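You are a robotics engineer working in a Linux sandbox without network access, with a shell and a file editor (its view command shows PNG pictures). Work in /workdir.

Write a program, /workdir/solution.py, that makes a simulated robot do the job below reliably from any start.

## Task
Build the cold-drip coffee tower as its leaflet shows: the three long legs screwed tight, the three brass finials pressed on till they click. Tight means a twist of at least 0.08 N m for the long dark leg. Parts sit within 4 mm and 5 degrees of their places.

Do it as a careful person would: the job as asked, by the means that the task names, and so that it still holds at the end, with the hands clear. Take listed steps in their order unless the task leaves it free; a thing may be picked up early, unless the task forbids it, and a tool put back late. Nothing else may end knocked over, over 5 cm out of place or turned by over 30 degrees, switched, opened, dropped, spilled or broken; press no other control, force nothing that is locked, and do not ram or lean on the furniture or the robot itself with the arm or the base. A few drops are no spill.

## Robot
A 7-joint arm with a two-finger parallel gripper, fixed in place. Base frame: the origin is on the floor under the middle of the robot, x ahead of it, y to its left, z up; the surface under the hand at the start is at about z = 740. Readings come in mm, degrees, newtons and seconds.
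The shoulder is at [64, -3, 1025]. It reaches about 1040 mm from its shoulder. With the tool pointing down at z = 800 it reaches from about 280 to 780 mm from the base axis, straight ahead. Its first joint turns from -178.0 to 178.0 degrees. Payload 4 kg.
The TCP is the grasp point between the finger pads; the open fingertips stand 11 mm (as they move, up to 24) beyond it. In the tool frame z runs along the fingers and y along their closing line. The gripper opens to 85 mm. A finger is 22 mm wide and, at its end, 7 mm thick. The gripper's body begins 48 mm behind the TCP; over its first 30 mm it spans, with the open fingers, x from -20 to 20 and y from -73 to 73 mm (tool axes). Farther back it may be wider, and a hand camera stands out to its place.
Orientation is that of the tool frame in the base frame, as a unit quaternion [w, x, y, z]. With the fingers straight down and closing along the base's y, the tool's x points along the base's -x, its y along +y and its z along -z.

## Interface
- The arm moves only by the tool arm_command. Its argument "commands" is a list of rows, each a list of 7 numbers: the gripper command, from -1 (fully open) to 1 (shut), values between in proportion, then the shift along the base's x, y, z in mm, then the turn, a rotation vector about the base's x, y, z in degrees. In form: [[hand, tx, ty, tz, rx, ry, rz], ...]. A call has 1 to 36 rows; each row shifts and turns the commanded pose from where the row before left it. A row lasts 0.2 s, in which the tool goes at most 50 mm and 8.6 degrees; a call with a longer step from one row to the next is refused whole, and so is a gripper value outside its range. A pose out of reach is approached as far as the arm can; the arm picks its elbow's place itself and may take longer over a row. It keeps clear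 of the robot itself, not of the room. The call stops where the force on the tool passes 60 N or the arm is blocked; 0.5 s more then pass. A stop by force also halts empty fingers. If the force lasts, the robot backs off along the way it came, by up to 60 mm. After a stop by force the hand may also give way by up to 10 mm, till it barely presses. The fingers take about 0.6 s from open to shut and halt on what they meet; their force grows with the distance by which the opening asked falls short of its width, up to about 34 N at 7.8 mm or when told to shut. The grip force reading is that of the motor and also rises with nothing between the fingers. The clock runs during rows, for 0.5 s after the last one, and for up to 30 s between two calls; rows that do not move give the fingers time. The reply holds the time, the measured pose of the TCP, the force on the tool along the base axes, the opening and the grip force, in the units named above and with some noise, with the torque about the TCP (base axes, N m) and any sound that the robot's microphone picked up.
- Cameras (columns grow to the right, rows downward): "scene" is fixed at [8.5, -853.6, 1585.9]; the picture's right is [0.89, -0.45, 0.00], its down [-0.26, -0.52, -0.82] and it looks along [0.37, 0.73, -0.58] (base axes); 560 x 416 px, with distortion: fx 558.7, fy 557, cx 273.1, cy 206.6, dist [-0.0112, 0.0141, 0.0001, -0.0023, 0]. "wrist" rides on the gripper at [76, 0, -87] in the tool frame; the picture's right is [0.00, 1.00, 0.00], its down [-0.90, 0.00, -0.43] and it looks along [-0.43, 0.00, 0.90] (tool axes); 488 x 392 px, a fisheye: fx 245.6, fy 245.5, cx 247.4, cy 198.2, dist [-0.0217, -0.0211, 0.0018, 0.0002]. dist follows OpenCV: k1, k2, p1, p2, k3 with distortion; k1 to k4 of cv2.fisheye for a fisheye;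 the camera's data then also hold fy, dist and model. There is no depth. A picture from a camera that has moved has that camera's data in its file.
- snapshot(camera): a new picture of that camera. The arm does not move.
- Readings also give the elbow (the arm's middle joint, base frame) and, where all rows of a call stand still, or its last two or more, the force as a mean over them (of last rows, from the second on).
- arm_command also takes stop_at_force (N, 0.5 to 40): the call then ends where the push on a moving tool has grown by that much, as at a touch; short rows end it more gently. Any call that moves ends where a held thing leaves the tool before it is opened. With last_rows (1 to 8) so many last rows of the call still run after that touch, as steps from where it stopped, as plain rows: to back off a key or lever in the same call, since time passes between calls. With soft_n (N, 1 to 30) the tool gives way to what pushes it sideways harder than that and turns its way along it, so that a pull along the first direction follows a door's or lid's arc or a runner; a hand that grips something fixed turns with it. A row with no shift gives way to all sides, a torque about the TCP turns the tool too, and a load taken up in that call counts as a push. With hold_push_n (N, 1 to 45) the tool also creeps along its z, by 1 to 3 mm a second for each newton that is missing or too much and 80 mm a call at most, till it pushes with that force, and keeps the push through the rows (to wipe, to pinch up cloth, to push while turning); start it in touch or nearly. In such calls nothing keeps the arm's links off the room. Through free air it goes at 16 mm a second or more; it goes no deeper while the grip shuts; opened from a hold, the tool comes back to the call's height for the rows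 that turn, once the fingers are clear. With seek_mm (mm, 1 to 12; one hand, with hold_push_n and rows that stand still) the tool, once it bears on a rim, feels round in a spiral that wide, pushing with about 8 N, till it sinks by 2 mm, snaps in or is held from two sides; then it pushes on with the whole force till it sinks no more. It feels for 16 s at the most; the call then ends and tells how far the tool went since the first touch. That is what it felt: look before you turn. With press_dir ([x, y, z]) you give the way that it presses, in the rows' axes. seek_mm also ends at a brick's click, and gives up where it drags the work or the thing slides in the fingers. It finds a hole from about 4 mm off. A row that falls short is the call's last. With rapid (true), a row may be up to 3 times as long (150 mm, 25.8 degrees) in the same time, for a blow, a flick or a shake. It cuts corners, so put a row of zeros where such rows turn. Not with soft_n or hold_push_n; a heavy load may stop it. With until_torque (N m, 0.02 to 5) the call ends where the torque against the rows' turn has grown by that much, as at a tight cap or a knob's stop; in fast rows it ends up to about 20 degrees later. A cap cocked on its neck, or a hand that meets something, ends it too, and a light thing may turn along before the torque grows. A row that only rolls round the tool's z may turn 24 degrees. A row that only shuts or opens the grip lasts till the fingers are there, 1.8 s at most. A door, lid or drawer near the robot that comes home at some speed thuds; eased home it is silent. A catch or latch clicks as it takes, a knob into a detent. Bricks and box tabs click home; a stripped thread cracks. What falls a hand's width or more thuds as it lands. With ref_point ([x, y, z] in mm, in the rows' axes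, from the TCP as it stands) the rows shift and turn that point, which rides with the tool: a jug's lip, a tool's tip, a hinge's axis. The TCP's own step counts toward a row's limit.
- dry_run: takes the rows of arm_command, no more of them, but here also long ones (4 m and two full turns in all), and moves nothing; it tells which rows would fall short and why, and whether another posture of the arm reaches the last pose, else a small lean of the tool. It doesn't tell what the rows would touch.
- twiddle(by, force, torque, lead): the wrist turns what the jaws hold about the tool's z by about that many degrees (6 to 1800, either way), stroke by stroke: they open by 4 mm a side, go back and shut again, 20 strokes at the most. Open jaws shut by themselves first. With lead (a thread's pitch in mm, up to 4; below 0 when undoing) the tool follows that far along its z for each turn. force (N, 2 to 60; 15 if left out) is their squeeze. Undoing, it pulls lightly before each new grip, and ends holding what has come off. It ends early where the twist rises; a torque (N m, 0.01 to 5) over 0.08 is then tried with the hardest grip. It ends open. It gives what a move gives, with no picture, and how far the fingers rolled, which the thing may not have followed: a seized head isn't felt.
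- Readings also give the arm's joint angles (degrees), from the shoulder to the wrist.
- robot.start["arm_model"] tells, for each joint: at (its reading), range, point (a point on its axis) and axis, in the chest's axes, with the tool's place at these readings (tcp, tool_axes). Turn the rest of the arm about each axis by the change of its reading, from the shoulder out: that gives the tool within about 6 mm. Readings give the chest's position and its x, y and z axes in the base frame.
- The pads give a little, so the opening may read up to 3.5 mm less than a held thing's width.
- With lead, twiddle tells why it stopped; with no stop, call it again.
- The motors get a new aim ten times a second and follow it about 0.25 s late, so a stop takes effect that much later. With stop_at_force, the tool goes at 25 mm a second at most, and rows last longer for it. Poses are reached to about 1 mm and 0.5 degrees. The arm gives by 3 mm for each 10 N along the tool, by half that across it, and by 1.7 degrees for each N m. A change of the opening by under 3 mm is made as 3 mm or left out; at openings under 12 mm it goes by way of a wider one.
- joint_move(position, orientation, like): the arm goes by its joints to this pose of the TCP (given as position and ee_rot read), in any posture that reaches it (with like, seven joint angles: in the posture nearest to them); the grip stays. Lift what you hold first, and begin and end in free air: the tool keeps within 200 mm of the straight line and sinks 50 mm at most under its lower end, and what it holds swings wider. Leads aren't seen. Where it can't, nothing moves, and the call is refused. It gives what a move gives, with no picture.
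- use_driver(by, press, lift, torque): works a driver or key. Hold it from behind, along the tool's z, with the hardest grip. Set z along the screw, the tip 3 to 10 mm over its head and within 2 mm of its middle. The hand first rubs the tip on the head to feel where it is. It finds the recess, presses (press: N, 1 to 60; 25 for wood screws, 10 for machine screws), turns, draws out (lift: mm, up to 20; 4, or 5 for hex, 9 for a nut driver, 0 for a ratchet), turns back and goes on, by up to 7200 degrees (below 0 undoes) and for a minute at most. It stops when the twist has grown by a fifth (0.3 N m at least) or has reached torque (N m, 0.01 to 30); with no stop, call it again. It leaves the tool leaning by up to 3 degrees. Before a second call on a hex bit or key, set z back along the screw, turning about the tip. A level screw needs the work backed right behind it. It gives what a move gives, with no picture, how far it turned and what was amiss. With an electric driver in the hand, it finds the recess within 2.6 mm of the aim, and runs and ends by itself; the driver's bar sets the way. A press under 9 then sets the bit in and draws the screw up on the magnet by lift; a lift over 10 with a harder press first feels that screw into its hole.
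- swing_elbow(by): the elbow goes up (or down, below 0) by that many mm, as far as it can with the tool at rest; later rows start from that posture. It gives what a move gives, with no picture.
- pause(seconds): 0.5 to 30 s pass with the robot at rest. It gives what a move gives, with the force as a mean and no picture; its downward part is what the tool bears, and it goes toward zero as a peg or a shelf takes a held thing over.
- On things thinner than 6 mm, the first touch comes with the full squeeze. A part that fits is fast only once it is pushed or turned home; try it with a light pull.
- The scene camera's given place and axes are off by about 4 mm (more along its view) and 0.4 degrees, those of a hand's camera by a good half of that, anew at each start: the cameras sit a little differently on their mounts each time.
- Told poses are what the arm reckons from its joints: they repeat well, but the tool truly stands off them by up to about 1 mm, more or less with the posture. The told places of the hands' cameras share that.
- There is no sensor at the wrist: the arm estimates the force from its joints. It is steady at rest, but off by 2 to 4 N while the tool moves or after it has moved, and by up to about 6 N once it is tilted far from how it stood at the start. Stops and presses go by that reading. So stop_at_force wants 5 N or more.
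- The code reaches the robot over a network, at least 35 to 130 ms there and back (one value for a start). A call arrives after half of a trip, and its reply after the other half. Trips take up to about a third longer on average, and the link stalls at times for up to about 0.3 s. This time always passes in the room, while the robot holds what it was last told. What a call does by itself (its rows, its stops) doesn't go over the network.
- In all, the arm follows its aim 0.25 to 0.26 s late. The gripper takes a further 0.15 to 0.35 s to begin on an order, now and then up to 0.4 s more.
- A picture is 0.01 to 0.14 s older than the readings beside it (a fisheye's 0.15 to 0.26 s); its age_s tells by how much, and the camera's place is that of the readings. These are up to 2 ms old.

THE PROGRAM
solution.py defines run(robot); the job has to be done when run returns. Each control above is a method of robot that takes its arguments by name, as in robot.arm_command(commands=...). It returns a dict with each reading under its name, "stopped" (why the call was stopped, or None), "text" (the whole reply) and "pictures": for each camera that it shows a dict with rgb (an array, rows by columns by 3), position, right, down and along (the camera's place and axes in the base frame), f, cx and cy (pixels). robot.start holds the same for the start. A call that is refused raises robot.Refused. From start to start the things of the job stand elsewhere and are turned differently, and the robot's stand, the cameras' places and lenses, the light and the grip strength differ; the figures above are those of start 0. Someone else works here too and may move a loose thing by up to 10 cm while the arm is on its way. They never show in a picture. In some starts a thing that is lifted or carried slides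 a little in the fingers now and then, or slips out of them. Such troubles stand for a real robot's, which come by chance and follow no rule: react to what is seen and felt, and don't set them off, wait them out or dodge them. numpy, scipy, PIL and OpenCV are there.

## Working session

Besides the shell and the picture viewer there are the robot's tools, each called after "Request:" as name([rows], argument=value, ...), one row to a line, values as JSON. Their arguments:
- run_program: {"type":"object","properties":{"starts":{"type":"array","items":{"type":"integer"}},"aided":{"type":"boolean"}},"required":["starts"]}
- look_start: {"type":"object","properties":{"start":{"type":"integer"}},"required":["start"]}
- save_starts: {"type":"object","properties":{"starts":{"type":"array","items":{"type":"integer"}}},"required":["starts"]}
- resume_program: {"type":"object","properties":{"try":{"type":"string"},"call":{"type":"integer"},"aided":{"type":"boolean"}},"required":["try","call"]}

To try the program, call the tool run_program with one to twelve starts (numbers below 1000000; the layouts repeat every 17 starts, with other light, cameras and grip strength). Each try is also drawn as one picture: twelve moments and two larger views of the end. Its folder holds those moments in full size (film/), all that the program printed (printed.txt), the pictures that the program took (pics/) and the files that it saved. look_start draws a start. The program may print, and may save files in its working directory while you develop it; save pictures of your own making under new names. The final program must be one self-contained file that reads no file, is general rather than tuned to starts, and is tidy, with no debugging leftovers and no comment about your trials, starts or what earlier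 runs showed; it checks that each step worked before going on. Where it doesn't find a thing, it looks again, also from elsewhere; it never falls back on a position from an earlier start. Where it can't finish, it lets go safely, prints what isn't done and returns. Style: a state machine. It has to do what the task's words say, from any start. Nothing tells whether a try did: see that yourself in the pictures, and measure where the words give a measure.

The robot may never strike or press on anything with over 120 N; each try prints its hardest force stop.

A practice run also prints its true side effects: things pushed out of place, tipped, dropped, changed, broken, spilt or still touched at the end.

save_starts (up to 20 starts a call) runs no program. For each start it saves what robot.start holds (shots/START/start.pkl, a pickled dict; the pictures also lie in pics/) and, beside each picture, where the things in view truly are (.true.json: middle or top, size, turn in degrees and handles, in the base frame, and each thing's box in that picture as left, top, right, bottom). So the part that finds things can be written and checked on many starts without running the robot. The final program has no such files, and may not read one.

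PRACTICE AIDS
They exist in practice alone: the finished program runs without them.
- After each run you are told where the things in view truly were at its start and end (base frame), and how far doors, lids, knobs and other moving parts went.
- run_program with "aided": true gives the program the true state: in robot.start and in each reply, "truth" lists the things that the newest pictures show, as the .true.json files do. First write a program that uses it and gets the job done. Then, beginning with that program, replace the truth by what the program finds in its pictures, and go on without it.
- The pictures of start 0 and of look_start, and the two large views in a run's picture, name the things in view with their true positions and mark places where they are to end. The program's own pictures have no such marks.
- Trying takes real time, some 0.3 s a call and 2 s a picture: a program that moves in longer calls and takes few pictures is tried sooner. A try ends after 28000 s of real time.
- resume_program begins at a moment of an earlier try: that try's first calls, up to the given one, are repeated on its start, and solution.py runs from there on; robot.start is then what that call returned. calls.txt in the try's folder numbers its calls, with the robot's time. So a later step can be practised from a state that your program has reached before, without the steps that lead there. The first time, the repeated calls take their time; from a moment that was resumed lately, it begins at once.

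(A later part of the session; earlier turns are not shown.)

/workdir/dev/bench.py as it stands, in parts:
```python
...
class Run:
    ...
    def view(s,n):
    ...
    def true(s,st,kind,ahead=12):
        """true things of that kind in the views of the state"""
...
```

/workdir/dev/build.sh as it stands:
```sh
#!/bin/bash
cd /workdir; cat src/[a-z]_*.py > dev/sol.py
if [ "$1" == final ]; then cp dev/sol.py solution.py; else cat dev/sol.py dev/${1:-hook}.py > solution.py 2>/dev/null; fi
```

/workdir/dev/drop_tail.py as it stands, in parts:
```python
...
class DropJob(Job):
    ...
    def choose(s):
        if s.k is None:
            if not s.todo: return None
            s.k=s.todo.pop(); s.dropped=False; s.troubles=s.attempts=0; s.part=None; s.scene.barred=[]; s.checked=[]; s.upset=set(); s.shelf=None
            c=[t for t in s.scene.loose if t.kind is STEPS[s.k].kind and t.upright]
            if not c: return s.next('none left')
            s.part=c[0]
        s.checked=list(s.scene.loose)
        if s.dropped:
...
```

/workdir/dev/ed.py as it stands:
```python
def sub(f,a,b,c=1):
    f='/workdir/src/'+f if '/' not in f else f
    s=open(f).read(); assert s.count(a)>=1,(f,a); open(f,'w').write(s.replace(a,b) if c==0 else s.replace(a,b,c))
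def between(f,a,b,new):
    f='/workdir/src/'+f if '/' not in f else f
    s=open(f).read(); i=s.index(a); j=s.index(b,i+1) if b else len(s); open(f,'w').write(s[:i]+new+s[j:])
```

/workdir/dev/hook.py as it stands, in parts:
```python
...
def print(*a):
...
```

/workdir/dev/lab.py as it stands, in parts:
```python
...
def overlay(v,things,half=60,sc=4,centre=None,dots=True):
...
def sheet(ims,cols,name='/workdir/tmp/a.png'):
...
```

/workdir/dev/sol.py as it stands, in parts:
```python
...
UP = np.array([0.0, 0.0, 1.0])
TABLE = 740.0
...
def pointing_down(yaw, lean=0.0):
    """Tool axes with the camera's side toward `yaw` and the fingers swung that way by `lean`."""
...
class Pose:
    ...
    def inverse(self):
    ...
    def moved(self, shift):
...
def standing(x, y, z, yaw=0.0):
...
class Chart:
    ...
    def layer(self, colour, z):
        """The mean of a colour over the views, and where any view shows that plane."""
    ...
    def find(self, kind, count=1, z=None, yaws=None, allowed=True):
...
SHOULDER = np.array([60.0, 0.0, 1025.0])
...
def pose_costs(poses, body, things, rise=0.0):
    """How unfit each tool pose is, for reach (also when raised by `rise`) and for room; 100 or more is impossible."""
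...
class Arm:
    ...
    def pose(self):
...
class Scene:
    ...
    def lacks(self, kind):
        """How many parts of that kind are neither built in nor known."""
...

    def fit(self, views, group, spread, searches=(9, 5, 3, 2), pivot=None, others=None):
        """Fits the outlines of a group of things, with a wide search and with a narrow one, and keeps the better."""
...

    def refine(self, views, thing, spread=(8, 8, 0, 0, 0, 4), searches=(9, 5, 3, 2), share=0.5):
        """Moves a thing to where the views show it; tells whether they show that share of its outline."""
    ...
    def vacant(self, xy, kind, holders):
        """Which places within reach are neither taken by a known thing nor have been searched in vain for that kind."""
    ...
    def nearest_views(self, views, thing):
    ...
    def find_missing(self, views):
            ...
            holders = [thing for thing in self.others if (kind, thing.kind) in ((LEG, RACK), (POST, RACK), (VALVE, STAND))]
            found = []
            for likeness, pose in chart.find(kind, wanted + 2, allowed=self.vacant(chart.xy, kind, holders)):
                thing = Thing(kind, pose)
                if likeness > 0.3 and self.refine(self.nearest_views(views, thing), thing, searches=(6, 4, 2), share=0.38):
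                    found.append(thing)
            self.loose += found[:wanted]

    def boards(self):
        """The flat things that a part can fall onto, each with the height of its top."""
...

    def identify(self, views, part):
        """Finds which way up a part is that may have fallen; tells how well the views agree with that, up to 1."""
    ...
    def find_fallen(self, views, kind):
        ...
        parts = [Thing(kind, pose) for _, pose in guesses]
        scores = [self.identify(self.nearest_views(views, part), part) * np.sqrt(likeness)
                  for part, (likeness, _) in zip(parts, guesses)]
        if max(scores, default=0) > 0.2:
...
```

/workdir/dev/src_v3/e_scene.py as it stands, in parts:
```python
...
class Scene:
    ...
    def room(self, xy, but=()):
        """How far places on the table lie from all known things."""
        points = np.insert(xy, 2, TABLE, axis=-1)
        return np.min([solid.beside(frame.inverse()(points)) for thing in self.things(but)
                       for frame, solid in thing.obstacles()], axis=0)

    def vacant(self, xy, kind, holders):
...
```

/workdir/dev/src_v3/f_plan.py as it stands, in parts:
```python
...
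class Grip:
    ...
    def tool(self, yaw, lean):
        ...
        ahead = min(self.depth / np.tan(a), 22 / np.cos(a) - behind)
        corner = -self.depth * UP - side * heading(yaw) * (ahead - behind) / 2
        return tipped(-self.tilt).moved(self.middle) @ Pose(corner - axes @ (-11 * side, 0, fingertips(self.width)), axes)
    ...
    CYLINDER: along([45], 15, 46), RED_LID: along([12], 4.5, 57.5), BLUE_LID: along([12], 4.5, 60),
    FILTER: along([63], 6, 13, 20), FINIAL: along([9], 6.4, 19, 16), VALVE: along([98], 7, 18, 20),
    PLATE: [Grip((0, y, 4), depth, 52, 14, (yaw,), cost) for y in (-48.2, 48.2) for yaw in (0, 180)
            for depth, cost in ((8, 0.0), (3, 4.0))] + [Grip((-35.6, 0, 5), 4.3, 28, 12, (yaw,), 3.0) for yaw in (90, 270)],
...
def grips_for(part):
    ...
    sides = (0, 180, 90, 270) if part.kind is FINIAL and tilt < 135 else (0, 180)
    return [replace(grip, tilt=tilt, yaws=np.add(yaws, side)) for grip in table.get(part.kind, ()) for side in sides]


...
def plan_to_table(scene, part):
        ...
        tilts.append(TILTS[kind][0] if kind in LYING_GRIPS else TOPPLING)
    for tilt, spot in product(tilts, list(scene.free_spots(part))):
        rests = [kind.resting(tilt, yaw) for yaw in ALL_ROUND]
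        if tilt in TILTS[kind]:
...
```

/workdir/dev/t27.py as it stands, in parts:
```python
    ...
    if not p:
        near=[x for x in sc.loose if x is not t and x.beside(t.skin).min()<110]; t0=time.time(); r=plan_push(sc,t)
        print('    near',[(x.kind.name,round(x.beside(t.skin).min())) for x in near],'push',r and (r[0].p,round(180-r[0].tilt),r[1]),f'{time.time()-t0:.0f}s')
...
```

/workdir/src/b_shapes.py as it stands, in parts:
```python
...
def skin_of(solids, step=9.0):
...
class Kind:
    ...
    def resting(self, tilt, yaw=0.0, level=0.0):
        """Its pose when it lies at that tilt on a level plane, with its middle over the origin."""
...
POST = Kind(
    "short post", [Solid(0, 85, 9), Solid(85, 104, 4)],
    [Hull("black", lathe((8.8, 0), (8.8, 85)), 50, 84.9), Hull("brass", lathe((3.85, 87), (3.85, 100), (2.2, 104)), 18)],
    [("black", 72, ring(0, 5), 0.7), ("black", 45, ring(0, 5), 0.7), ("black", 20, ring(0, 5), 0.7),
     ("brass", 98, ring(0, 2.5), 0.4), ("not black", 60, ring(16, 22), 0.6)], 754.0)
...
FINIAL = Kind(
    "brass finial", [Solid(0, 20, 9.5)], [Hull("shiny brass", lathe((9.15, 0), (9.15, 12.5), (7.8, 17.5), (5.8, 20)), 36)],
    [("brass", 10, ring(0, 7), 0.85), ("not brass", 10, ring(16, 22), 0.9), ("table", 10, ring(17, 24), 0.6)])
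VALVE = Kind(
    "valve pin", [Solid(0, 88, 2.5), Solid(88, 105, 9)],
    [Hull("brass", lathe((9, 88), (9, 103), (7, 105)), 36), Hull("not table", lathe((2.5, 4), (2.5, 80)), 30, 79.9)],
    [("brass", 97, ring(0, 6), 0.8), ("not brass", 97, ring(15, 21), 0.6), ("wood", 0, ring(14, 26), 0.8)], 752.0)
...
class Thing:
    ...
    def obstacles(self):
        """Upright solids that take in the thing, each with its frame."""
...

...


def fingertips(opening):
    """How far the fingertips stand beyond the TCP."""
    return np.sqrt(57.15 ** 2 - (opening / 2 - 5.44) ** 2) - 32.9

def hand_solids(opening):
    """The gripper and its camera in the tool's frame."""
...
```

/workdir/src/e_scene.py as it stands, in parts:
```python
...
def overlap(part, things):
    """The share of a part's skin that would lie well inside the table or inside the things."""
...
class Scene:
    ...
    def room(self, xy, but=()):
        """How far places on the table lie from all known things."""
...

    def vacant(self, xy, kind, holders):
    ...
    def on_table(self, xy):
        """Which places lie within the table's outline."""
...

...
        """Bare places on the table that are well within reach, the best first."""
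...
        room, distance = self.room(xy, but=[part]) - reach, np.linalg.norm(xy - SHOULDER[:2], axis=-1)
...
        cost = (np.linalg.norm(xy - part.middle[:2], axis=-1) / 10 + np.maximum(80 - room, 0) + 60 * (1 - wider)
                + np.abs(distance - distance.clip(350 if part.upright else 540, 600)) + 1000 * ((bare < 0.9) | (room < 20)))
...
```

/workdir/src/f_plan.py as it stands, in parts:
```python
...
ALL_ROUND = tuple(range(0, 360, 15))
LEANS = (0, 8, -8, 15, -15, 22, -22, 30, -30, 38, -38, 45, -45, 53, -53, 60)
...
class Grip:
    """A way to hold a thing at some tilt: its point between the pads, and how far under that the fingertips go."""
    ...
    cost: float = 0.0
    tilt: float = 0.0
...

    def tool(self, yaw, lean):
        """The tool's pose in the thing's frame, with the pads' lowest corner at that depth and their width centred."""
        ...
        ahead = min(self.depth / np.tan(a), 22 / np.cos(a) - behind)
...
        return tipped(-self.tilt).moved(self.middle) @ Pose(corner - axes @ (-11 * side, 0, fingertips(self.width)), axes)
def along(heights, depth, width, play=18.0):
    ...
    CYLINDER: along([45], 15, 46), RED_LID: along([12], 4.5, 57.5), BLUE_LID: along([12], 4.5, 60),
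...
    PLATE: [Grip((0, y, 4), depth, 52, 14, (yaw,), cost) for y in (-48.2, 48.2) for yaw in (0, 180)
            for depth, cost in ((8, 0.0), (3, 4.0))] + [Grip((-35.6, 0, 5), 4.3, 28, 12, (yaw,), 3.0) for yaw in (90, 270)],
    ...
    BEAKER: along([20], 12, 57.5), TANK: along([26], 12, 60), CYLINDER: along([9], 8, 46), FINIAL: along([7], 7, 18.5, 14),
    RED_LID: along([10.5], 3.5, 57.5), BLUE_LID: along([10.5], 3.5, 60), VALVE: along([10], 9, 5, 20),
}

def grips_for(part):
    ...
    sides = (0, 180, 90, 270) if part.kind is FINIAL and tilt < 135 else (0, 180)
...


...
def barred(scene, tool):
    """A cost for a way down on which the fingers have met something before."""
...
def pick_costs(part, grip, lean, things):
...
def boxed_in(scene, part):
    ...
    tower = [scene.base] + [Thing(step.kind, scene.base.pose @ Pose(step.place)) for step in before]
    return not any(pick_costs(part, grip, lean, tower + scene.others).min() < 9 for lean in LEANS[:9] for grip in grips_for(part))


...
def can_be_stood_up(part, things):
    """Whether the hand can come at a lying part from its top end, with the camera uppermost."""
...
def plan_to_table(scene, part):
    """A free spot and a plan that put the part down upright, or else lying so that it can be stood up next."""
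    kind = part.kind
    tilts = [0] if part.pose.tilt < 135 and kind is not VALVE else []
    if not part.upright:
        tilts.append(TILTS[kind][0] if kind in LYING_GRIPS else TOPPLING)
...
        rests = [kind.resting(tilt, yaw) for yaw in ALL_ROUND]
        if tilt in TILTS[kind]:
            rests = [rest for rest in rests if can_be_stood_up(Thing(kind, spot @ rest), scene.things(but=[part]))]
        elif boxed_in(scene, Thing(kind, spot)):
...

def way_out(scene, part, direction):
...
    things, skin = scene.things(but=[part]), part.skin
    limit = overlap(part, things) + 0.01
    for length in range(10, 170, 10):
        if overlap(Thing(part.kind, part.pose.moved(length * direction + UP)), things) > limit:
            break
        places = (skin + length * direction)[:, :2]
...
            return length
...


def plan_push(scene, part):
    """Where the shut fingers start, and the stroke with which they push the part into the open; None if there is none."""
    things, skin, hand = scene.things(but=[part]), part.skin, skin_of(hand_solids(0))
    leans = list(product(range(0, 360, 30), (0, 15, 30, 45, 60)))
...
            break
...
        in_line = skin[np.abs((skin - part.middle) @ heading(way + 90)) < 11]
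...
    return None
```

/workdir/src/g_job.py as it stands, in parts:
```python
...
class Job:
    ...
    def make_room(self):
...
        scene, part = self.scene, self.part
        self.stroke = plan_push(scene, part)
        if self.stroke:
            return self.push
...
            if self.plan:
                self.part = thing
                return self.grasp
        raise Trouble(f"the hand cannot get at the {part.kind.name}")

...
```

```bash
cd /workdir/dev; cat > /tmp/e.py <<'E'
from ed import *
between('f_plan.py','def way_out(',None,'''def way_out(scene, part, direction):
    """How far the part has to go that way to lie in the open and in reach; infinite if it would run into something."""
    things, skin = scene.things(but=[part]), part.skin
    limit = overlap(part, things) + 0.01
    for length in range(10, 170, 10):
        if overlap(Thing(part.kind, part.pose.moved(length * direction + UP)), things) > limit:
            break
        places = (skin + length * direction)[:, :2]
        if (length >= 40 and scene.room(places, but=[part]).min() > 30 and scene.on_table(places + 25 * direction[:2]).all()
                and 300 < np.linalg.norm(places.mean(0) - SHOULDER[:2]) < 720):
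            return length
    return np.inf


def plan_push(scene, part):
    """Where the shut fingers start, and the stroke with which they push the part into the open; None if there is none."""
    things, skin, hand = scene.things(but=[part]), part.skin, skin_of(hand_solids(0))
    leans = list(product(range(0, 360, 30), (0, 15, 30, 45, 60)))
    tools = [Pose((0, 0, 0), pointing_down(*lean)) @ Pose((0, 0, -fingertips(0))) for lean in leans]
    tools = [tool.moved(-tool(hand)[:, 2].min() * UP) for tool in tools]
    for length, way in sorted((way_out(scene, part, heading(way)), way) for way in ALL_ROUND):
        if length == np.inf:
            break
        direction, shift = heading(way), (length + 8) * heading(way)
        in_line = skin[np.abs((skin - part.middle) @ heading(way + 90)) < 11]
        behind = part.middle + (((in_line - part.middle) @ direction).min() - 17) * direction
        for height in np.arange(in_line[:, 2].min() + 4, in_line[:, 2].max() - 5, 8)[:4]:
            starts = [tool.moved((*behind[:2], height)) for tool in tools]
            costs = pose_costs(starts, hand, things + [part], 40) + [lean / 8 for _, lean in leans]
            for k in np.argsort(costs)[:8]:
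                stroke = [starts[k].moved(share * shift) for share in (0.25, 0.5, 0.75, 1.0)]
                if costs[k] + barred(scene, starts[k]) + pose_costs(stroke, hand, things).max() < 60:
                    return starts[k], shift
    return None
''')
between('e_scene.py','    def free_spots(self','        cost = (np.linalg.norm(xy - part.middle','''    def free_spots(self, part, lying=False):
        """Bare places on the table that are well within reach, the best first."""
        xy, reach = self.table.xy, max(part.kind.reach, lying * part.kind.height / 2)
        room, distance = self.room(xy, but=[part]) - reach, np.linalg.norm(xy - SHOULDER[:2], axis=-1)
        seen_bare = np.maximum(self.table.layer("table", TABLE)[0], part.beside(xy) < 12)
        bare, wider = (cv2.blur(seen_bare, (size, size)) for size in (int(reach / 2 + 15 - 8 * lying), 55))
''')
sub('e_scene.py','''        points = np.insert(xy, 2, TABLE, axis=-1)
        return np.min([solid.beside(frame.inverse()(points)) for thing in self.things(but)
                       for frame, solid in thing.obstacles()], axis=0)
''','''        return np.min([thing.beside(xy) for thing in self.things(but)], axis=0)
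''')
sub('b_shapes.py','''

def fingertips(opening):''','''
    def beside(self, places):
        """How far places lie outside of the thing's footprint."""
        points = np.insert(places[..., :2], 2, TABLE, axis=-1)
        return np.min([solid.beside(frame.inverse()(points)) for frame, solid in self.obstacles()], axis=0)


def fingertips(opening):''')
between('f_plan.py','def gap_between','def way_out','')
sub('g_job.py','''        near = [thing for thing in scene.loose if thing is not part and gap_between(thing, part) < 110]
        crowded = can_be_gripped(part, scene.things(but=[part, *near]))
        self.stroke = None if near and crowded else plan_push(scene, part)
        if self.stroke:
            return self.push
        for thing in sorted(near, key=lambda thing: gap_between(thing, part)):
            self.shelf, self.plan = plan_to_table(scene, thing)
            if self.plan:
                self.part = thing
                return self.grasp
        self.stroke = plan_push(scene, part)
        if self.stroke:
            return self.push
        raise''','''        self.stroke = plan_push(scene, part)
        if self.stroke:
            return self.push
        distances = {thing: thing.beside(part.skin).min() for thing in scene.loose if thing is not part}
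        for thing in sorted(distances, key=distances.get):
            self.shelf, self.plan = plan_to_table(scene, thing) if distances[thing] < 110 else (None, None)
            if self.plan:
                self.part = thing
                return self.grasp
        raise''')
sub('g_job.py','''"""Moves aside a loose thing that keeps the hand off the part, or else pushes the part into the open."""''','''"""Pushes a part that the hand cannot grip into the open, or else first moves aside what stands nearest to it."""''')
sub('f_plan.py','''    for tilt, spot in product(tilts, list(scene.free_spots(part))):
''','''    for tilt, spot in ((tilt, spot) for tilt in tilts for spot in scene.free_spots(part, tilt > 0)):
''')
sub('f_plan.py','''    tilt: float = 0.0

    def tool''','''    tilt: float = 0.0
    aside: float = 0.0

    def tool''')
sub('f_plan.py','corner = -self.depth * UP - side * heading(yaw) * (ahead - behind) / 2','corner = -self.depth * UP + heading(yaw) * (self.aside - side * (ahead - behind) / 2)')
sub('f_plan.py','''FILTER: along([63], 6, 13, 20), FINIAL: along([9], 6.4, 19, 16), VALVE: along([98], 7, 18, 20),
''','''FILTER: along([63], 6, 13, 20), VALVE: along([98], 7, 18, 20),
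    FINIAL: along([9], 6.4, 19, 16) + [Grip((0, 0, 9), 5.8, 19, 12, cost=9, aside=aside) for aside in (-6, 0, 6)],
''')
sub('f_plan.py','''    return [replace(grip, tilt=tilt, yaws=np.add(yaws, side)) for grip in table.get(part.kind, ()) for side in sides]
''','''    on_top = part.skin[:, 2].min() > TABLE + 4 or part.pose(table[part.kind][0].middle)[2] > TABLE + 15 if part.kind in table else 0
    return [replace(grip, tilt=tilt, yaws=np.add(yaws, side), depth=grip.depth - 2.3 * on_top)
            for grip in table.get(part.kind, ()) for side in sides]
''')
sub('f_plan.py','''    on_top = part.skin[:, 2].min() > TABLE + 4 or part.pose(table[part.kind][0].middle)[2] > TABLE + 15 if part.kind in table else 0
    return [replace(grip, tilt=tilt, yaws=np.add(yaws, side), depth=grip.depth - 2.3 * on_top)
            for grip in table.get(part.kind, ()) for side in sides]
''','''    grips = [replace(grip, tilt=tilt, yaws=np.add(yaws, side)) for grip in table.get(part.kind, ()) for side in sides]
    return [replace(grip, depth=grip.depth - 2.3) if part.pose(grip.middle)[2] > TABLE + 15 else grip for grip in grips]
''')
sub('f_plan.py','''def can_be_gripped(part, things):
    return any(pick_costs(part, grip, lean, things).min() < 9 for lean in LEANS[:9] for grip in grips_for(part))


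''','')
sub('f_plan.py','''    return not can_be_gripped(part, tower + scene.others)
''','''    return not any(pick_costs(part, grip, lean, tower + scene.others).min() < 9 for lean in LEANS[:9] for grip in grips_for(part))
''')
E
PYTHONPATH=. python /tmp/e.py; ./build.sh; python - <<'E'
s=open('/workdir/dev/t27.py').read()
s=s.replace("gap_between(x,t)","x.beside(t.skin).min()").replace("'crowded',can_be_gripped(t,sc.things(but=[t,*near])),","")
s+='''        while not r and not p and near:
            x=min(near,key=lambda x:x.beside(t.skin).min()); near.remove(x); s2,p2=plan_to_table(sc,x)
            if not p2: print('    stuck',x.kind.name); continue
            x.pose=s2@p2.rest; spot,p=plan_to_table(sc,t); r=None if p else plan_push(sc,t); print('    moved',x.kind.name,x.pose.p,bool(p),r and r[1],f'{time.time()-t0:.0f}s',flush=True)
'''
open('/workdir/dev/t27.py','w').write(s)
E
cat > /tmp/v.py <<'E'
from lab import *
t=Thing(VALVE,standing(500,200,740)@VALVE.resting(180))
for lean in (0,22,45,-45):
    print(lean,[np.round(pick_costs(t,g,lean,[]).min(),1) for g in grips_for(t)])
for yaw in range(0,360,45):
    x=Thing(VALVE,standing(600,0,740)@VALVE.resting(86,yaw)); print(yaw,pick_costs(x, replace(grips_for(x)[0], yaws=(180,)), 45, []))
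g=grips_for(t)[0]
for lean in (45,-45):
    print([round(180-(VALVE.resting(86,0)@g.tool(y,lean)).tilt) for y in g.yaws])
E
PYTHONPATH=. python /tmp/v.py; export OMP_NUM_THREADS=1; python t27.py 'slice(2,5)' > /tmp/d1.txt 2>&1 & python t27.py 'slice(7,9)' > /tmp/d2.txt 2>&1; wait; cat /tmp/d1.txt /tmp/d2.txt
```

```text
2 20 filter disc table None None 5s
    near [('long leg', 44), ('long leg', 93), ('short post', 17), ('short post', 96), ('short post', 48), ('brass finial', 62), ('long leg', 44), ('blue lid', 97)] push None 0s
    moved short post [ 376. -152.  740.] True None 4s
2 61 valve pin table None None 6s
    near [('brass finial', 95)] push (array([367.  , 141.79, 769.52]), 15, array([ 0., 48.,  0.])) 1s
6 63 green flanged cylinder table None None 5s
    near [('walnut plate', 63), ('brass finial', 86), ('brass finial', 85), ('red banded beaker', 1), ('walnut plate', 19)] push None 7s
    moved red banded beaker [396. 228. 740.] True None 10s
7 24 brass finial table None None 68s
    near [('long leg', 98), ('long leg', 102), ('long leg', 86), ('short post', 50), ('short post', 17), ('short post', 43), ('valve pin', 107), ('red funnel lid', 44), ('brass finial', 104)] push None 8s
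    moved short post [644. 136. 740.] True None 23s
10 48 short post table [ 608. -244.  740.] (0, (0, 0, 55), -173) 2sTraceback (most recent call last):
  File "/tmp/v.py", line 1, in <module>
    from lab import *
  File "/workdir/dev/lab.py", line 3, in <module>
    import numpy as np, cv2
ModuleNotFoundError: No module named 'cv2'
```

```bash
cd /workdir/dev; cat > /tmp/e.py <<'E'
from ed import *
sub('f_plan.py','''    kind = part.kind
    tilts = [0]''','''    kind, things = part.kind, scene.things(but=[part])
    if all(pick_costs(part, grip, lean, things).min() >= 100 for lean in LEANS for grip in grips_for(part)):
        return None, None
    tilts = [0]''')
sub('f_plan.py','can_be_stood_up(Thing(kind, spot @ rest), scene.things(but=[part]))','can_be_stood_up(Thing(kind, spot @ rest), things)')
E
PYTHONPATH=. python /tmp/e.py; ./build.sh; cp /tmp/v.py v.py; python v.py; python t27.py 'slice(7,8)'
```

```text
0 [np.float64(0.0), np.float64(0.0)]
22 [np.float64(0.9), np.float64(0.9)]
45 [np.float64(1.9), np.float64(1.9)]
-45 [np.float64(0.1), np.float64(0.1)]
0 [115.71]
45 [114.02]
90 [1.92]
135 [4.01]
180 [144.92]
225 [4.01]
270 [1.92]
315 [114.02]
[139, 137, 131, 123, 114, 103, 93, 82, 72, 63, 56, 51, 49, 51, 56, 63, 72, 82, 93, 103, 114, 123, 131, 137]
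[49, 51, 56, 63, 72, 82, 93, 103, 114, 123, 131, 137, 139, 137, 131, 123, 114, 103, 93, 82, 72, 63, 56, 51]
7 24 brass finial table None None 11s
    near [('long leg', 98), ('long leg', 102), ('long leg', 86), ('short post', 50), ('short post', 17), ('short post', 43), ('valve pin', 107), ('red funnel lid', 44), ('brass finial', 104)] push None 8s
    moved short post [644. 136. 740.] True None 23s
```

```bash
cd /workdir/dev; cat > /tmp/e.py <<'E'
from ed import *
sub('f_plan.py',' VALVE: along([10], 9, 5, 20),\n','\n')
E
PYTHONPATH=. python /tmp/e.py; ./build.sh; cat > t28.py <<'E'
from bench import *
R=Run('018_start10'); ims=[]
for i in (9,38):
    st=R.states[i]; sc=R.scene(st); t=sc.loose[st['part_in'][0]]; vs=[R.view(n) for n in st['views']]
    print([(x.kind.name,np.round(x.middle)) for x in sc.loose if np.linalg.norm(x.middle-t.middle)<130])
    print([(x['name'],x['centre']) for x in R.true(st,POST)])
    p=t.pose; print(sc.identify(vs,t),t.middle,t.pose.tilt)
    ims+=[overlay(v,[t,Thing(POST,p)][:1],80,2.5) for v in vs]
sheet(ims,3)
E
python t28.py
```

```text
[('long leg', array([ 730., -104.,  824.])), ('long leg', array([ 730., -159.,  824.])), ('short post', array([ 660., -105.,  806.])), ('short post', array([ 660., -159.,  806.])), ('brass finial', array([605., -99., 750.])), ('brass finial', array([ 697., -247.,  750.])), ('long leg', array([ 731., -103.,  824.])), ('short post', array([ 660., -159.,  806.]))]
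[('short black post', [604.0, 19.0, 815.0]), ('short black post', [660.0, -105.0, 806.0]), ('short black post', [660.0, -160.0, 806.0])]
0.4581628913001582 [ 659.3  -158.88  806.  ] 0.0
[('long leg', array([ 730., -104.,  824.])), ('long leg', array([ 730., -159.,  824.])), ('short post', array([ 660., -159.,  806.])), ('brass finial', array([605., -99., 750.])), ('brass finial', array([ 697., -247.,  750.])), ('long leg', array([ 731., -103.,  824.])), ('short post', array([ 660., -159.,  806.]))]
[('short black post', [607.0, -55.0, 749.0]), ('short black post', [666.0, -31.0, 763.0]), ('short black post', [660.0, -160.0, 806.0])]
0.4320296952920088 [ 659.1  -159.15  806.22] 0.0
```

View /workdir/tmp/a.png

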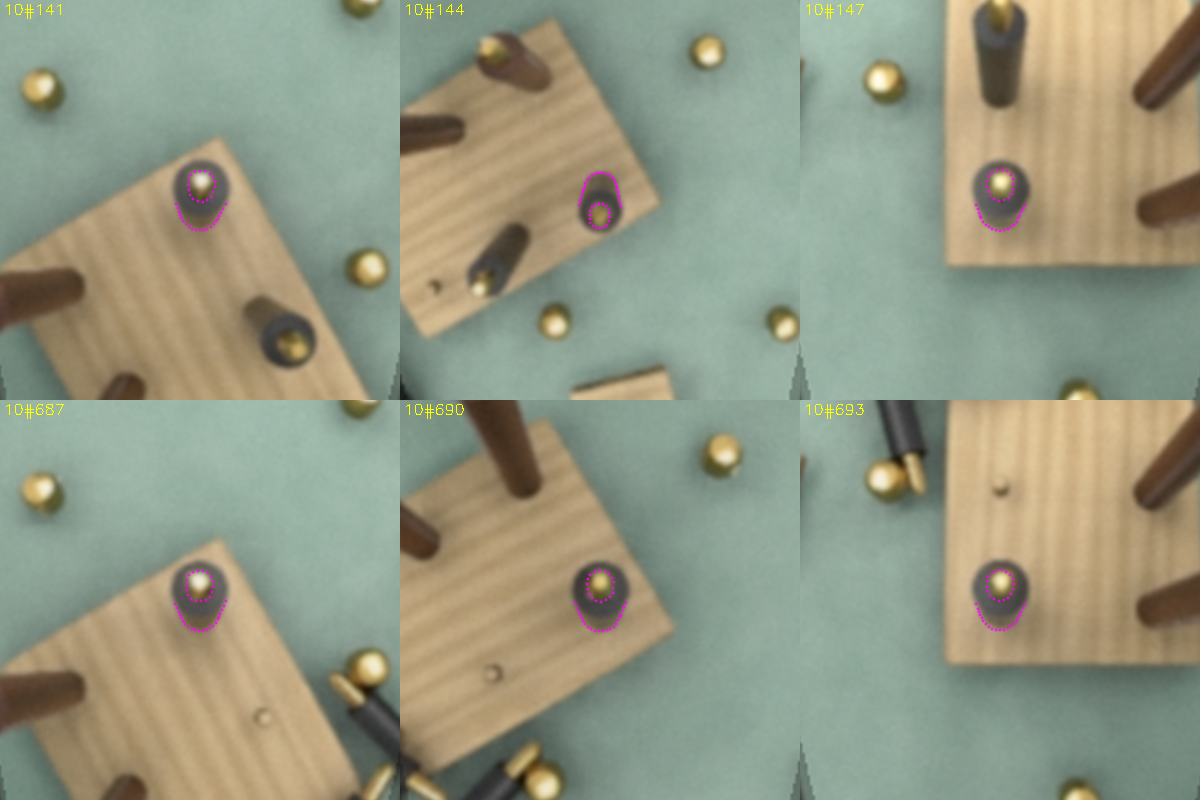

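```bash
cd /workdir/dev; cat > /tmp/e.py <<'E'
from ed import *
between('e_scene.py','            found = []\n','    def boards','''            for likeness, pose in chart.find(kind, wanted + 2, allowed=self.vacant(chart.xy, kind, holders)):
                thing = Thing(kind, pose)
                if (likeness > 0.3 and self.refine(self.nearest_views(views, thing), thing, searches=(6, 4, 2), share=0.38)
                        and self.wants(thing)):
                    self.loose.append(thing)

''')
sub('e_scene.py','''    def fit(self, views''','''    def wants(self, part):
        """Whether a part of that kind is lacking, and this one is not known already."""
        known = [thing for thing in self.things() if thing.kind is part.kind]
        return self.lacks(part.kind) > 0 and all(np.linalg.norm(thing.middle - part.middle) > 12 for thing in known)

    def fit(self, views''')
sub('e_scene.py','''        scores = [self.identify(self.nearest_views(views, part), part) * np.sqrt(likeness)
''','''        scores = [self.identify(self.nearest_views(views, part), part) * np.sqrt(likeness) * self.wants(part)
''')
sub('/workdir/dev/drop_tail.py','s.upset=set()','s.scene.upset={}')
E
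PYTHONPATH=. python /tmp/e.py; ./build.sh; python -m pyflakes sol.py 2>&1 | head; cat t8.py | head -30; timeout 500 python t8.py 2>&1 | tail -20
```

```text
python3.13: No module named pyflakes
# stock taking and planning on the 17 surveys
from lab import *
import sol
from t1 import views,K
from data import truth,survey
for k in map(int,sys.argv[1:]):
    t0=time.time(); V=views(survey(k)); T=truth(k); sc=Scene()
    l,p=Chart(V,(520,0),680,4.0).find(BASE)[0]; sc.base=Thing(BASE,p); sc.follow_tower(V[:11]); sc.find_others(V)
    sc.find_missing(V); s=f'{k} '+' '.join(f'{t.kind.name[:4]}{sc.base.pose.inverse()(t.pose.p)[:2].round()}{wrap(t.pose.yaw-sc.base.pose.yaw):.0f}' for t in sc.others)
    for n,kind in K.items():
        mine=[t for t in sc.loose if t.kind is kind]; need=sum(x.kind is kind for x in STEPS)
        e=max(min([np.linalg.norm((t.pose((11.6,0,0)) if kind is PLATE else t.pose.p)[:2]-q[:2]) for t in mine],default=999) for q in T[n])
        if e>6 or len(mine)!=need: s+=f' !{n} {len(mine)}/{need} e{e:.0f}'
    print(s,f'{time.time()-t0:.0f}s',flush=True)
    import pickle; sc.table.layer('table',TABLE); sc.table.layer('table',TABLE+4); sc.table.views=[]; sc.table.layers={a:b for a,b in sc.table.layers.items() if a[0]=='table'}
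    pickle.dump((sc.base.pose,[(t.kind.name,t.pose) for t in sc.loose],[(t.kind.name,t.pose) for t in sc.others],sc.table),open(f'/workdir/tmp/scene{k}.pkl','wb'))
```

```bash
cd /workdir/dev; export OMP_NUM_THREADS=1; python t8.py 0 1 2 3 4 5 6 7 8 > /tmp/d1.txt 2>&1 & python t8.py 9 10 11 12 13 14 15 16 > /tmp/d2.txt 2>&1; wait; cat /tmp/d1.txt /tmp/d2.txt | cut -c1-200
```

```text
0 rack[ 144. -199.]176 stan[-138. -156.]62 leaf[179. 294.]3 22s
1 rack[  77. -200.]2 stan[ -71. -175.]81 leaf[230. 222.]0 23s
2 rack[  67. -209.]5 stan[ -75. -217.]61 leaf[230. 122.]0 22s
3 rack[  58. -211.]5 stan[-162. -226.]83 leaf[222. 190.]0 22s
4 rack[  28. -191.]3 stan[-121. -206.]2 leaf[189. 131.]3 22s
5 rack[  23. -234.]-1 stan[-110. -194.]28 leaf[177. 171.]0 21s
6 rack[  88. -191.]176 stan[-167. -196.]82 leaf[210. 238.]3 21s
7 rack[  78. -211.]174 stan[-110. -172.]80 leaf[238. 202.]3 23s
8 rack[  65. -195.]-175 stan[-151. -231.]67 leaf[204. 280.]-9 23s
9 rack[  71. -215.]169 stan[-133.  -81.]1 leaf[226. 238.]-9 !beaker 1/1 e6 !plate 2/2 e6 22s
10 rack[  66. -200.]-0 stan[ -99. -198.]75 leaf[214. 205.]3 22s
11 rack[  66. -186.]-180 stan[-103. -190.]107 leaf[227. 245.]-3 !finial 3/3 e6 22s
12 rack[  67. -206.]-0 stan[-171. -179.]20 leaf[214. 131.]0 22s
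13 rack[  56. -197.]6 stan[-141. -144.]76 leaf[240. 208.]3 22s
14 rack[  64. -194.]7 stan[-134. -193.]14 leaf[205. 271.]0 21s
15 rack[  68. -240.]11 stan[ -63. -260.]76 leaf[226. 107.]-3 !plate 2/2 e6 21s
16 rack[ 102. -223.]177 stan[ -80. -267.]64 leaf[255. 413.]-6 !red lid 1/1 e7 !blue lid 1/1 e8 !beaker 1/1 e10 !cylinder 1/1 e7 !filter 1/1 e8 !finial 3/3 e10 !valve 1/1 e7 !leg 3/3 e8 !post 3/3 e10 !
```

Request:
run_program(starts=[2,3,6,7,10,11], aided=true)

```text
start 2: the program ran to its end; ended at 2107 s after 985 calls; force stops 0; side effects: none; picture: runs/019_start2/film.png
truly, at the start (base frame, mm): walnut plate middle [321.0, 504.0, 762.0], turned -88.0 degrees; walnut plate middle [491.0, 511.0, 762.0], turned -88.0 degrees; short black post middle [503.0, 36.0, 806.0], turned -85.0 degrees; short black post middle [508.0, -19.0, 806.0], turned -85.0 degrees; short black post middle [513.0, -73.0, 806.0], turned -85.0 degrees; red banded beaker middle [349.0, 135.0, 777.0], turned -174.0 degrees; red funnel lid middle [491.0, -185.0, 747.0], turned -5.0 degrees; green flanged cylinder middle [576.0, 379.0, 769.0], turned -114.0 degrees; stalked filter disc middle [326.0, -144.0, 775.0], turned 161.0 degrees; blue banded tank middle [307.0, 369.0, 780.0], turned 57.0 degrees; blue tank lid middle [732.0, -149.0, 747.0], turned -60.0 degrees; valve pin middle [400.0, -22.0, 804.0], turned -118.0 degrees; long dark leg middle [573.0, 42.0, 824.0], turned -85.0 degrees; brass finial middle [414.0, 52.0, 750.0], turned 39.0 degrees; long dark leg middle [578.0, -12.0, 824.0], turned -85.0 degrees; brass finial middle [315.0, 274.0, 750.0], turned -146.0 degrees
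truly, at the end (base frame, mm): walnut plate middle [486.0, 195.0, 975.0], turned -91.0 degrees; walnut plate middle [487.0, 194.0, 882.0], turned -90.0 degrees; short black post middle [533.0, 195.0, 938.0], turned -130.0 degrees; short black post middle [439.0, 135.0, 938.0], turned -11.0 degrees; short black post middle [440.0, 256.0, 938.0], turned -40.0 degrees; red banded beaker middle [474.0, 195.0, 800.0], turned 156.0 degrees; green flanged cylinder middle [476.0, 194.0, 895.0], turned -115.0 degrees; stalked filter disc middle [475.0, 194.0, 905.0], turned -139.0 degrees; blue banded tank middle [474.0, 195.0, 1003.0], turned 27.0 degrees; blue tank lid middle [474.0, 195.0, 1045.0], turned -15.0 degrees; valve pin middle [474.0, 195.0, 1017.0], turned -89.0 degrees; long dark leg middle [532.0, 194.0, 834.0], turned -136.0 degrees; brass finial middle [439.0, 135.0, 990.0], turned 115.0 degrees; long dark leg middle [439.0, 135.0, 834.0], turned -11.0 degrees; brass finial middle [440.0, 256.0, 990.0], turned -176.0 degrees; long dark leg middle [440.0, 255.0, 834.0], turned -55.0 degrees

start 3: the program ran to its end; ended at 1590 s after 751 calls; force stops 0; side effects: none; picture: runs/019_start3/film.png
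truly, at the start (base frame, mm): walnut plate middle [462.0, 553.0, 762.0], turned -91.0 degrees; walnut plate middle [632.0, 550.0, 762.0], turned -91.0 degrees; short black post middle [592.0, 135.0, 806.0], turned -84.0 degrees; short black post middle [597.0, 81.0, 806.0], turned -84.0 degrees; short black post middle [603.0, 26.0, 806.0], turned -84.0 degrees; red banded beaker middle [463.0, 424.0, 777.0], turned 179.0 degrees; red funnel lid middle [398.0, -58.0, 747.0], turned -87.0 degrees; green flanged cylinder middle [422.0, 185.0, 769.0], turned -99.0 degrees; stalked filter disc middle [507.0, 64.0, 775.0], turned -122.0 degrees; blue banded tank middle [410.0, 284.0, 780.0], turned 158.0 degrees; blue tank lid middle [682.0, -64.0, 747.0], turned 143.0 degrees; valve pin middle [412.0, 70.0, 804.0], turned -97.0 degrees; long dark leg middle [662.0, 142.0, 824.0], turned -84.0 degrees; brass finial middle [814.0, 160.0, 750.0], turned 113.0 degrees; long dark leg middle [667.0, 88.0, 824.0], turned -84.0 degrees; brass finial middle [748.0, 343.0, 750.0], turned -172.0 degrees
truly, at the end (base frame, mm): walnut plate middle [579.0, 479.0, 759.0], turned -94.0 degrees; walnut plate middle [585.0, 296.0, 882.0], turned -90.0 degrees; short black post middle [632.0, 295.0, 938.0], turned -16.0 degrees; short black post middle [540.0, 235.0, 938.0], turned -128.0 degrees; short black post middle [449.0, 358.0, 749.0], turned 173.0 degrees; red banded beaker middle [575.0, 296.0, 800.0], turned 135.0 degrees; green flanged cylinder middle [574.0, 295.0, 895.0], turned -127.0 degrees; stalked filter disc middle [574.0, 294.0, 905.0], turned -104.0 degrees; blue banded tank middle [410.0, 284.0, 780.0], turned 158.0 degrees; blue tank lid middle [682.0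, -64.0, 747.0], turned 143.0 degrees; valve pin middle [412.0, 70.0, 804.0], turned -97.0 degrees; long dark leg middle [632.0, 296.0, 834.0], turned -114.0 degrees; brass finial middle [814.0, 160.0, 750.0], turned 113.0 degrees; long dark leg middle [540.0, 235.0, 834.0], turned -114.0 degrees; brass finial middle [748.0, 343.0, 750.0], turned -172.0 degrees; long dark leg middle [539.0, 355.0, 834.0], turned -53.0 degrees

start 6: the program ran to its end; ended at 2237 s after 1049 calls; force stops 0; side effects: none; picture: runs/019_start6/film.png
truly, at the start (base frame, mm): walnut plate middle [453.0, 411.0, 762.0], turned -90.0 degrees; walnut plate middle [623.0, 410.0, 762.0], turned -90.0 degrees; short black post middle [582.0, -37.0, 806.0], turned -94.0 degrees; short black post middle [578.0, -92.0, 806.0], turned -94.0 degrees; short black post middle [575.0, -147.0, 806.0], turned -94.0 degrees; red banded beaker middle [516.0, 260.0, 777.0], turned -85.0 degrees; red funnel lid middle [450.0, -166.0, 747.0], turned 107.0 degrees; green flanged cylinder middle [411.0, 283.0, 769.0], turned -110.0 degrees; stalked filter disc middle [664.0, 49.0, 775.0], turned 22.0 degrees; blue banded tank middle [374.0, 123.0, 780.0], turned 113.0 degrees; blue tank lid middle [359.0, -257.0, 747.0], turned 112.0 degrees; valve pin middle [358.0, -102.0, 804.0], turned -98.0 degrees; long dark leg middle [652.0, -41.0, 824.0], turned -94.0 degrees; brass finial middle [578.0, -233.0, 750.0], turned 41.0 degrees; long dark leg middle [648.0, -96.0, 824.0], turned -94.0 degrees; brass finial middle [321.0, 4.0, 750.0], turned -171.0 degrees
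truly, at the end (base frame, mm): walnut plate middle [537.0, 95.0, 975.0], turned -90.0 degrees; walnut plate middle [537.0, 95.0, 882.0], turned -90.0 degrees; short black post middle [582.0, 95.0, 938.0], turned -4.0 degrees; short black post middle [490.0, 35.0, 938.0], turned -34.0 degrees; short black post middle [490.0, 155.0, 938.0], turned -64.0 degrees; red banded beaker middle [524.0, 95.0, 800.0], turned -115.0 degrees; red funnel lid middle [525.0, 95.0, 839.0], turned 136.0 degrees; green flanged cylinder middle [526.0, 94.0, 895.0], turned -140.0 degrees; blue banded tank middle [525.0, 94.0, 1003.0], turned 68.0 degrees; blue tank lid middle [525.0, 95.0, 1045.0], turned 172.0 degrees; valve pin middle [524.0, 94.0, 1017.0], turned -68.0 degrees; long dark leg middle [582.0, 95.0, 834.0], turned -19.0 degrees; brass finial middle [490.0, 155.0, 990.0], turned 87.0 degrees; long dark leg middle [489.0, 35.0, 834.0], turned -34.0 degrees; brass finial middle [490.0, 35.0, 990.0], turned 144.0 degrees; long dark leg middle [490.0, 155.0, 834.0], turned -64.0 degrees

start 7: the program ran to its end; ended at 3576 s after 1695 calls; force stops 0; side effects: tower finial on the floor; picture: runs/019_start7/film.png
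truly, at the start (base frame, mm): walnut plate middle [428.0, 517.0, 762.0], turned -93.0 degrees; walnut plate middle [598.0, 508.0, 762.0], turned -93.0 degrees; short black post middle [524.0, 40.0, 806.0], turned -96.0 degrees; short black post middle [518.0, -15.0, 806.0], turned -96.0 degrees; short black post middle [512.0, -70.0, 806.0], turned -96.0 degrees; red banded beaker middle [632.0, 223.0, 777.0], turned -8.0 degrees; red funnel lid middle [430.0, -77.0, 747.0], turned 155.0 degrees; green flanged cylinder middle [383.0, 336.0, 769.0], turned 164.0 degrees; stalked filter disc middle [695.0, 5.0, 775.0], turned -104.0 degrees; blue banded tank middle [281.0, 386.0, 780.0], turned 122.0 degrees; blue tank lid middle [331.0, -63.0, 747.0], turned -11.0 degrees; valve pin middle [365.0, 23.0, 804.0], turned -100.0 degrees; long dark leg middle [594.0, 32.0, 824.0], turned -96.0 degrees; brass finial middle [503.0, -137.0, 750.0], turned -163.0 degrees; long dark leg middle [588.0, -22.0, 824.0], turned -96.0 degrees; brass finial middle [343.0, 212.0, 750.0], turned 43.0 degrees
truly, at the end (base frame, mm): walnut plate middle [487.0, 196.0, 882.0], turned -90.0 degrees; walnut plate middle [486.0, 195.0, 975.0], turned -90.0 degrees; short black post middle [533.0, 196.0, 938.0], turned -140.0 degrees; short black post middle [440.0, 135.0, 938.0], turned -141.0 degrees; short black post middle [440.0, 255.0, 938.0], turned -51.0 degrees; red banded beaker middle [476.0, 195.0, 800.0], turned -24.0 degrees; green flanged cylinder middle [475.0, 196.0, 895.0], turned 134.0 degrees; stalked filter disc middle [475.0, 197.0, 905.0], turned -73.0 degrees; blue banded tank middle [281.0, 386.0, 780.0], turned 122.0 degrees; blue tank lid middle [331.0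, -63.0, 747.0], turned -11.0 degrees; valve pin middle [365.0, 23.0, 804.0], turned -100.0 degrees; long dark leg middle [533.0, 195.0, 834.0], turned -140.0 degrees; long dark leg middle [440.0, 135.0, 834.0], turned -141.0 degrees; long dark leg middle [440.0, 255.0, 834.0], turned -51.0 degrees; steel drip grid middle [345.0, 682.0, 751.0], turned -90.0 degrees; black flow knob middle [460.0, 667.0, 752.0], turned -90.0 degrees

start 10: the program ran to its end; ended at 2057 s after 967 calls; force stops 0; side effects: none; picture: runs/019_start10/film.png
truly, at the start (base frame, mm): walnut plate middle [507.0, 436.0, 762.0], turned -99.0 degrees; walnut plate middle [675.0, 410.0, 762.0], turned -99.0 degrees; short black post middle [660.0, -50.0, 806.0], turned -90.0 degrees; short black post middle [660.0, -105.0, 806.0], turned -90.0 degrees; short black post middle [660.0, -160.0, 806.0], turned -90.0 degrees; red banded beaker middle [680.0, 272.0, 777.0], turned -114.0 degrees; red funnel lid middle [827.0, -256.0, 747.0], turned 87.0 degrees; green flanged cylinder middle [494.0, 99.0, 769.0], turned -50.0 degrees; stalked filter disc middle [833.0, 15.0, 775.0], turned 110.0 degrees; blue banded tank middle [484.0, 1.0, 780.0], turned -134.0 degrees; blue tank lid middle [529.0, -300.0, 747.0], turned -13.0 degrees; valve pin middle [525.0, -103.0, 804.0], turned -104.0 degrees; long dark leg middle [730.0, -50.0, 824.0], turned -90.0 degrees; brass finial middle [536.0, -214.0, 750.0], turned -85.0 degrees; long dark leg middle [730.0, -105.0, 824.0], turned -90.0 degrees; brass finial middle [696.0, -248.0, 750.0], turned 125.0 degrees
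truly, at the end (base frame, mm): walnut plate middle [636.0, 96.0, 975.0], turned -90.0 degrees; walnut plate middle [637.0, 95.0, 882.0], turned -90.0 degrees; short black post middle [590.0, 35.0, 938.0], turned -29.0 degrees; short black post middle [590.0, 155.0, 938.0], turned -60.0 degrees; red banded beaker middle [625.0, 95.0, 800.0], turned 126.0 degrees; green flanged cylinder middle [625.0, 95.0, 895.0], turned -95.0 degrees; stalked filter disc middle [625.0, 95.0, 905.0], turned 125.0 degrees; blue banded tank middle [625.0, 97.0, 1003.0], turned -74.0 degrees; blue tank lid middle [625.0, 98.0, 1045.0], turned 32.0 degrees; valve pin middle [626.0, 98.0, 1017.0], turned -104.0 degrees; long dark leg middle [682.0, 95.0, 834.0], turned -14.0 degrees; brass finial middle [590.0, 35.0, 990.0], turned -55.0 degrees; long dark leg middle [590.0, 35.0, 834.0], turned -28.0 degrees; brass finial middle [590.0, 155.0, 990.0], turned 156.0 degrees; long dark leg middle [589.0, 155.0, 834.0], turned -60.0 degrees; brass finial middle [682.0, 95.0, 990.0], turned 118.0 degrees

start 11: the program ran to its end; ended at 2247 s after 1063 calls; force stops 0; side effects: none; picture: runs/019_start11/film.png
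truly, at the start (base frame, mm): walnut plate middle [692.0, 120.0, 762.0], turned -125.0 degrees; walnut plate middle [831.0, 22.0, 762.0], turned -125.0 degrees; short black post middle [506.0, -280.0, 806.0], turned -135.0 degrees; short black post middle [468.0, -319.0, 806.0], turned -135.0 degrees; short black post middle [429.0, -358.0, 806.0], turned -135.0 degrees; red banded beaker middle [710.0, -248.0, 777.0], turned -44.0 degrees; red funnel lid middle [652.0, -477.0, 747.0], turned -88.0 degrees; green flanged cylinder middle [721.0, -77.0, 769.0], turned -157.0 degrees; stalked filter disc middle [390.0, -475.0, 775.0], turned 43.0 degrees; blue banded tank middle [420.0, -131.0, 780.0], turned 108.0 degrees; blue tank lid middle [263.0, -361.0, 747.0], turned -49.0 degrees; valve pin middle [371.0, -225.0, 804.0], turned -118.0 degrees; long dark leg middle [556.0, -329.0, 824.0], turned -135.0 degrees; brass finial middle [301.0, -168.0, 750.0], turned -4.0 degrees; long dark leg middle [517.0, -368.0, 824.0], turned -135.0 degrees; brass finial middle [619.0, -30.0, 750.0], turned -73.0 degrees
truly, at the end (base frame, mm): walnut plate middle [589.0, -171.0, 882.0], turned -135.0 degrees; walnut plate middle [589.0, -171.0, 975.0], turned -135.0 degrees; short black post middle [513.0, -180.0, 938.0], turned -166.0 degrees; short black post middle [598.0, -95.0, 938.0], turned -104.0 degrees; red banded beaker middle [580.0, -162.0, 800.0], turned 46.0 degrees; green flanged cylinder middle [581.0, -163.0, 895.0], turned -172.0 degrees; stalked filter disc middle [581.0, -163.0, 905.0], turned 87.0 degrees; blue banded tank middle [581.0, -163.0, 1003.0], turned 63.0 degrees; blue tank lid middle [582.0, -163.0, 1045.0], turned -3.0 degrees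; valve pin middle [582.0, -163.0, 1017.0], turned -97.0 degrees; brass finial middle [513.0, -180.0, 990.0], turned 57.0 degrees; long dark leg middle [513.0, -180.0, 834.0], turned -177.0 degrees; brass finial middle [621.0, -203.0, 990.0], turned -40.0 degrees; long dark leg middle [598.0, -95.0, 834.0], turned -105.0 degrees; brass finial middle [598.0, -95.0, 990.0], turned -28.0 degrees; wooden needle stand middle [372.0, -225.0, 775.0], turned -118.0 degrees
```

```bash
cd /workdir/runs; for r in 019*; do echo == $r; grep -E '^(>>|real|Trace)' $r/log.txt | sed -E 's/ +/ /g' | cut -c1-150; done
```

```text
== 019_start10
>> the tower is built
real 2259.592738866806 calls 967 MB 439
== 019_start11
>> trouble with part 2: the arm was stopped on its way: stopped in row 4: the held thing left the tool; the commanded pose is now the measured one
>> the tower is built
real 2471.9881348609924 calls 1063 MB 540
== 019_start2
>> the tower is built
real 2320.6338798999786 calls 985 MB 446
== 019_start3
>> trouble with part 1: the brass finial is not where it was
>> trouble with part 12: the arm fell short of its aim
>> trouble with part 12: the arm fell short of its aim
>> trouble with part 12: there is no free way for the hand
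>> trouble with part 12: there is no free way for the hand
>> trouble with part 12: there is no free way for the hand
>> trouble with part 12: there is no free way for the hand
>> trouble with part 12: there is no free way for the hand
>> trouble with part 12: there is no free way for the hand
>> trouble with part 12: there is no free way for the hand
>> trouble with part 12: there is no free way for the hand
>> trouble with part 12: there is no free way for the hand
>> trouble with part 12: there is no free way for the hand
>> trouble with part 12: there is no free way for the hand
>> not done: walnut plate, brass finial, brass finial, brass finial, blue banded tank, blue lid, valve pin
real 1658.244614124298 calls 751 MB 444
== 019_start6
>> trouble with part 5: the red funnel lid is not where it was
>> trouble with part 17: the arm was stopped on its way: stopped in row 5: the held thing left the tool; the commanded pose is now the measured one
>> the tower is built
real 2419.107805252075 calls 1049 MB 443
== 019_start7
>> trouble with part 4: the red banded beaker is not where it was
>> trouble with part 13: the arm was stopped on its way: stopped in row 5: the held thing left the tool; the commanded pose is now the measured one
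>> trouble with part 15: the brass finial is not where it was
>> trouble with part 15: the brass finial is not where it was
>> trouble with part 15: the brass finial is not where it was
>> trouble with part 15: the brass finial is not where it was
>> trouble with part 15: the brass finial is not where it was
>> trouble with part 15: the brass finial is not where it was
>> trouble with part 15: the brass finial is not where it was
>> trouble with part 15: the brass finial is not where it was
>> trouble with part 15: the brass finial is not where it was
>> trouble with part 15: the brass finial is not where it was
>> trouble with part 15: the brass finial is not where it was
>> trouble with part 15: the brass finial is not where it was
>> trouble with part 15: the brass finial is not where it was
>> not done: brass finial, blue banded tank, blue lid, valve pin
real 3404.8650708198547 calls 1695 MB 440
```

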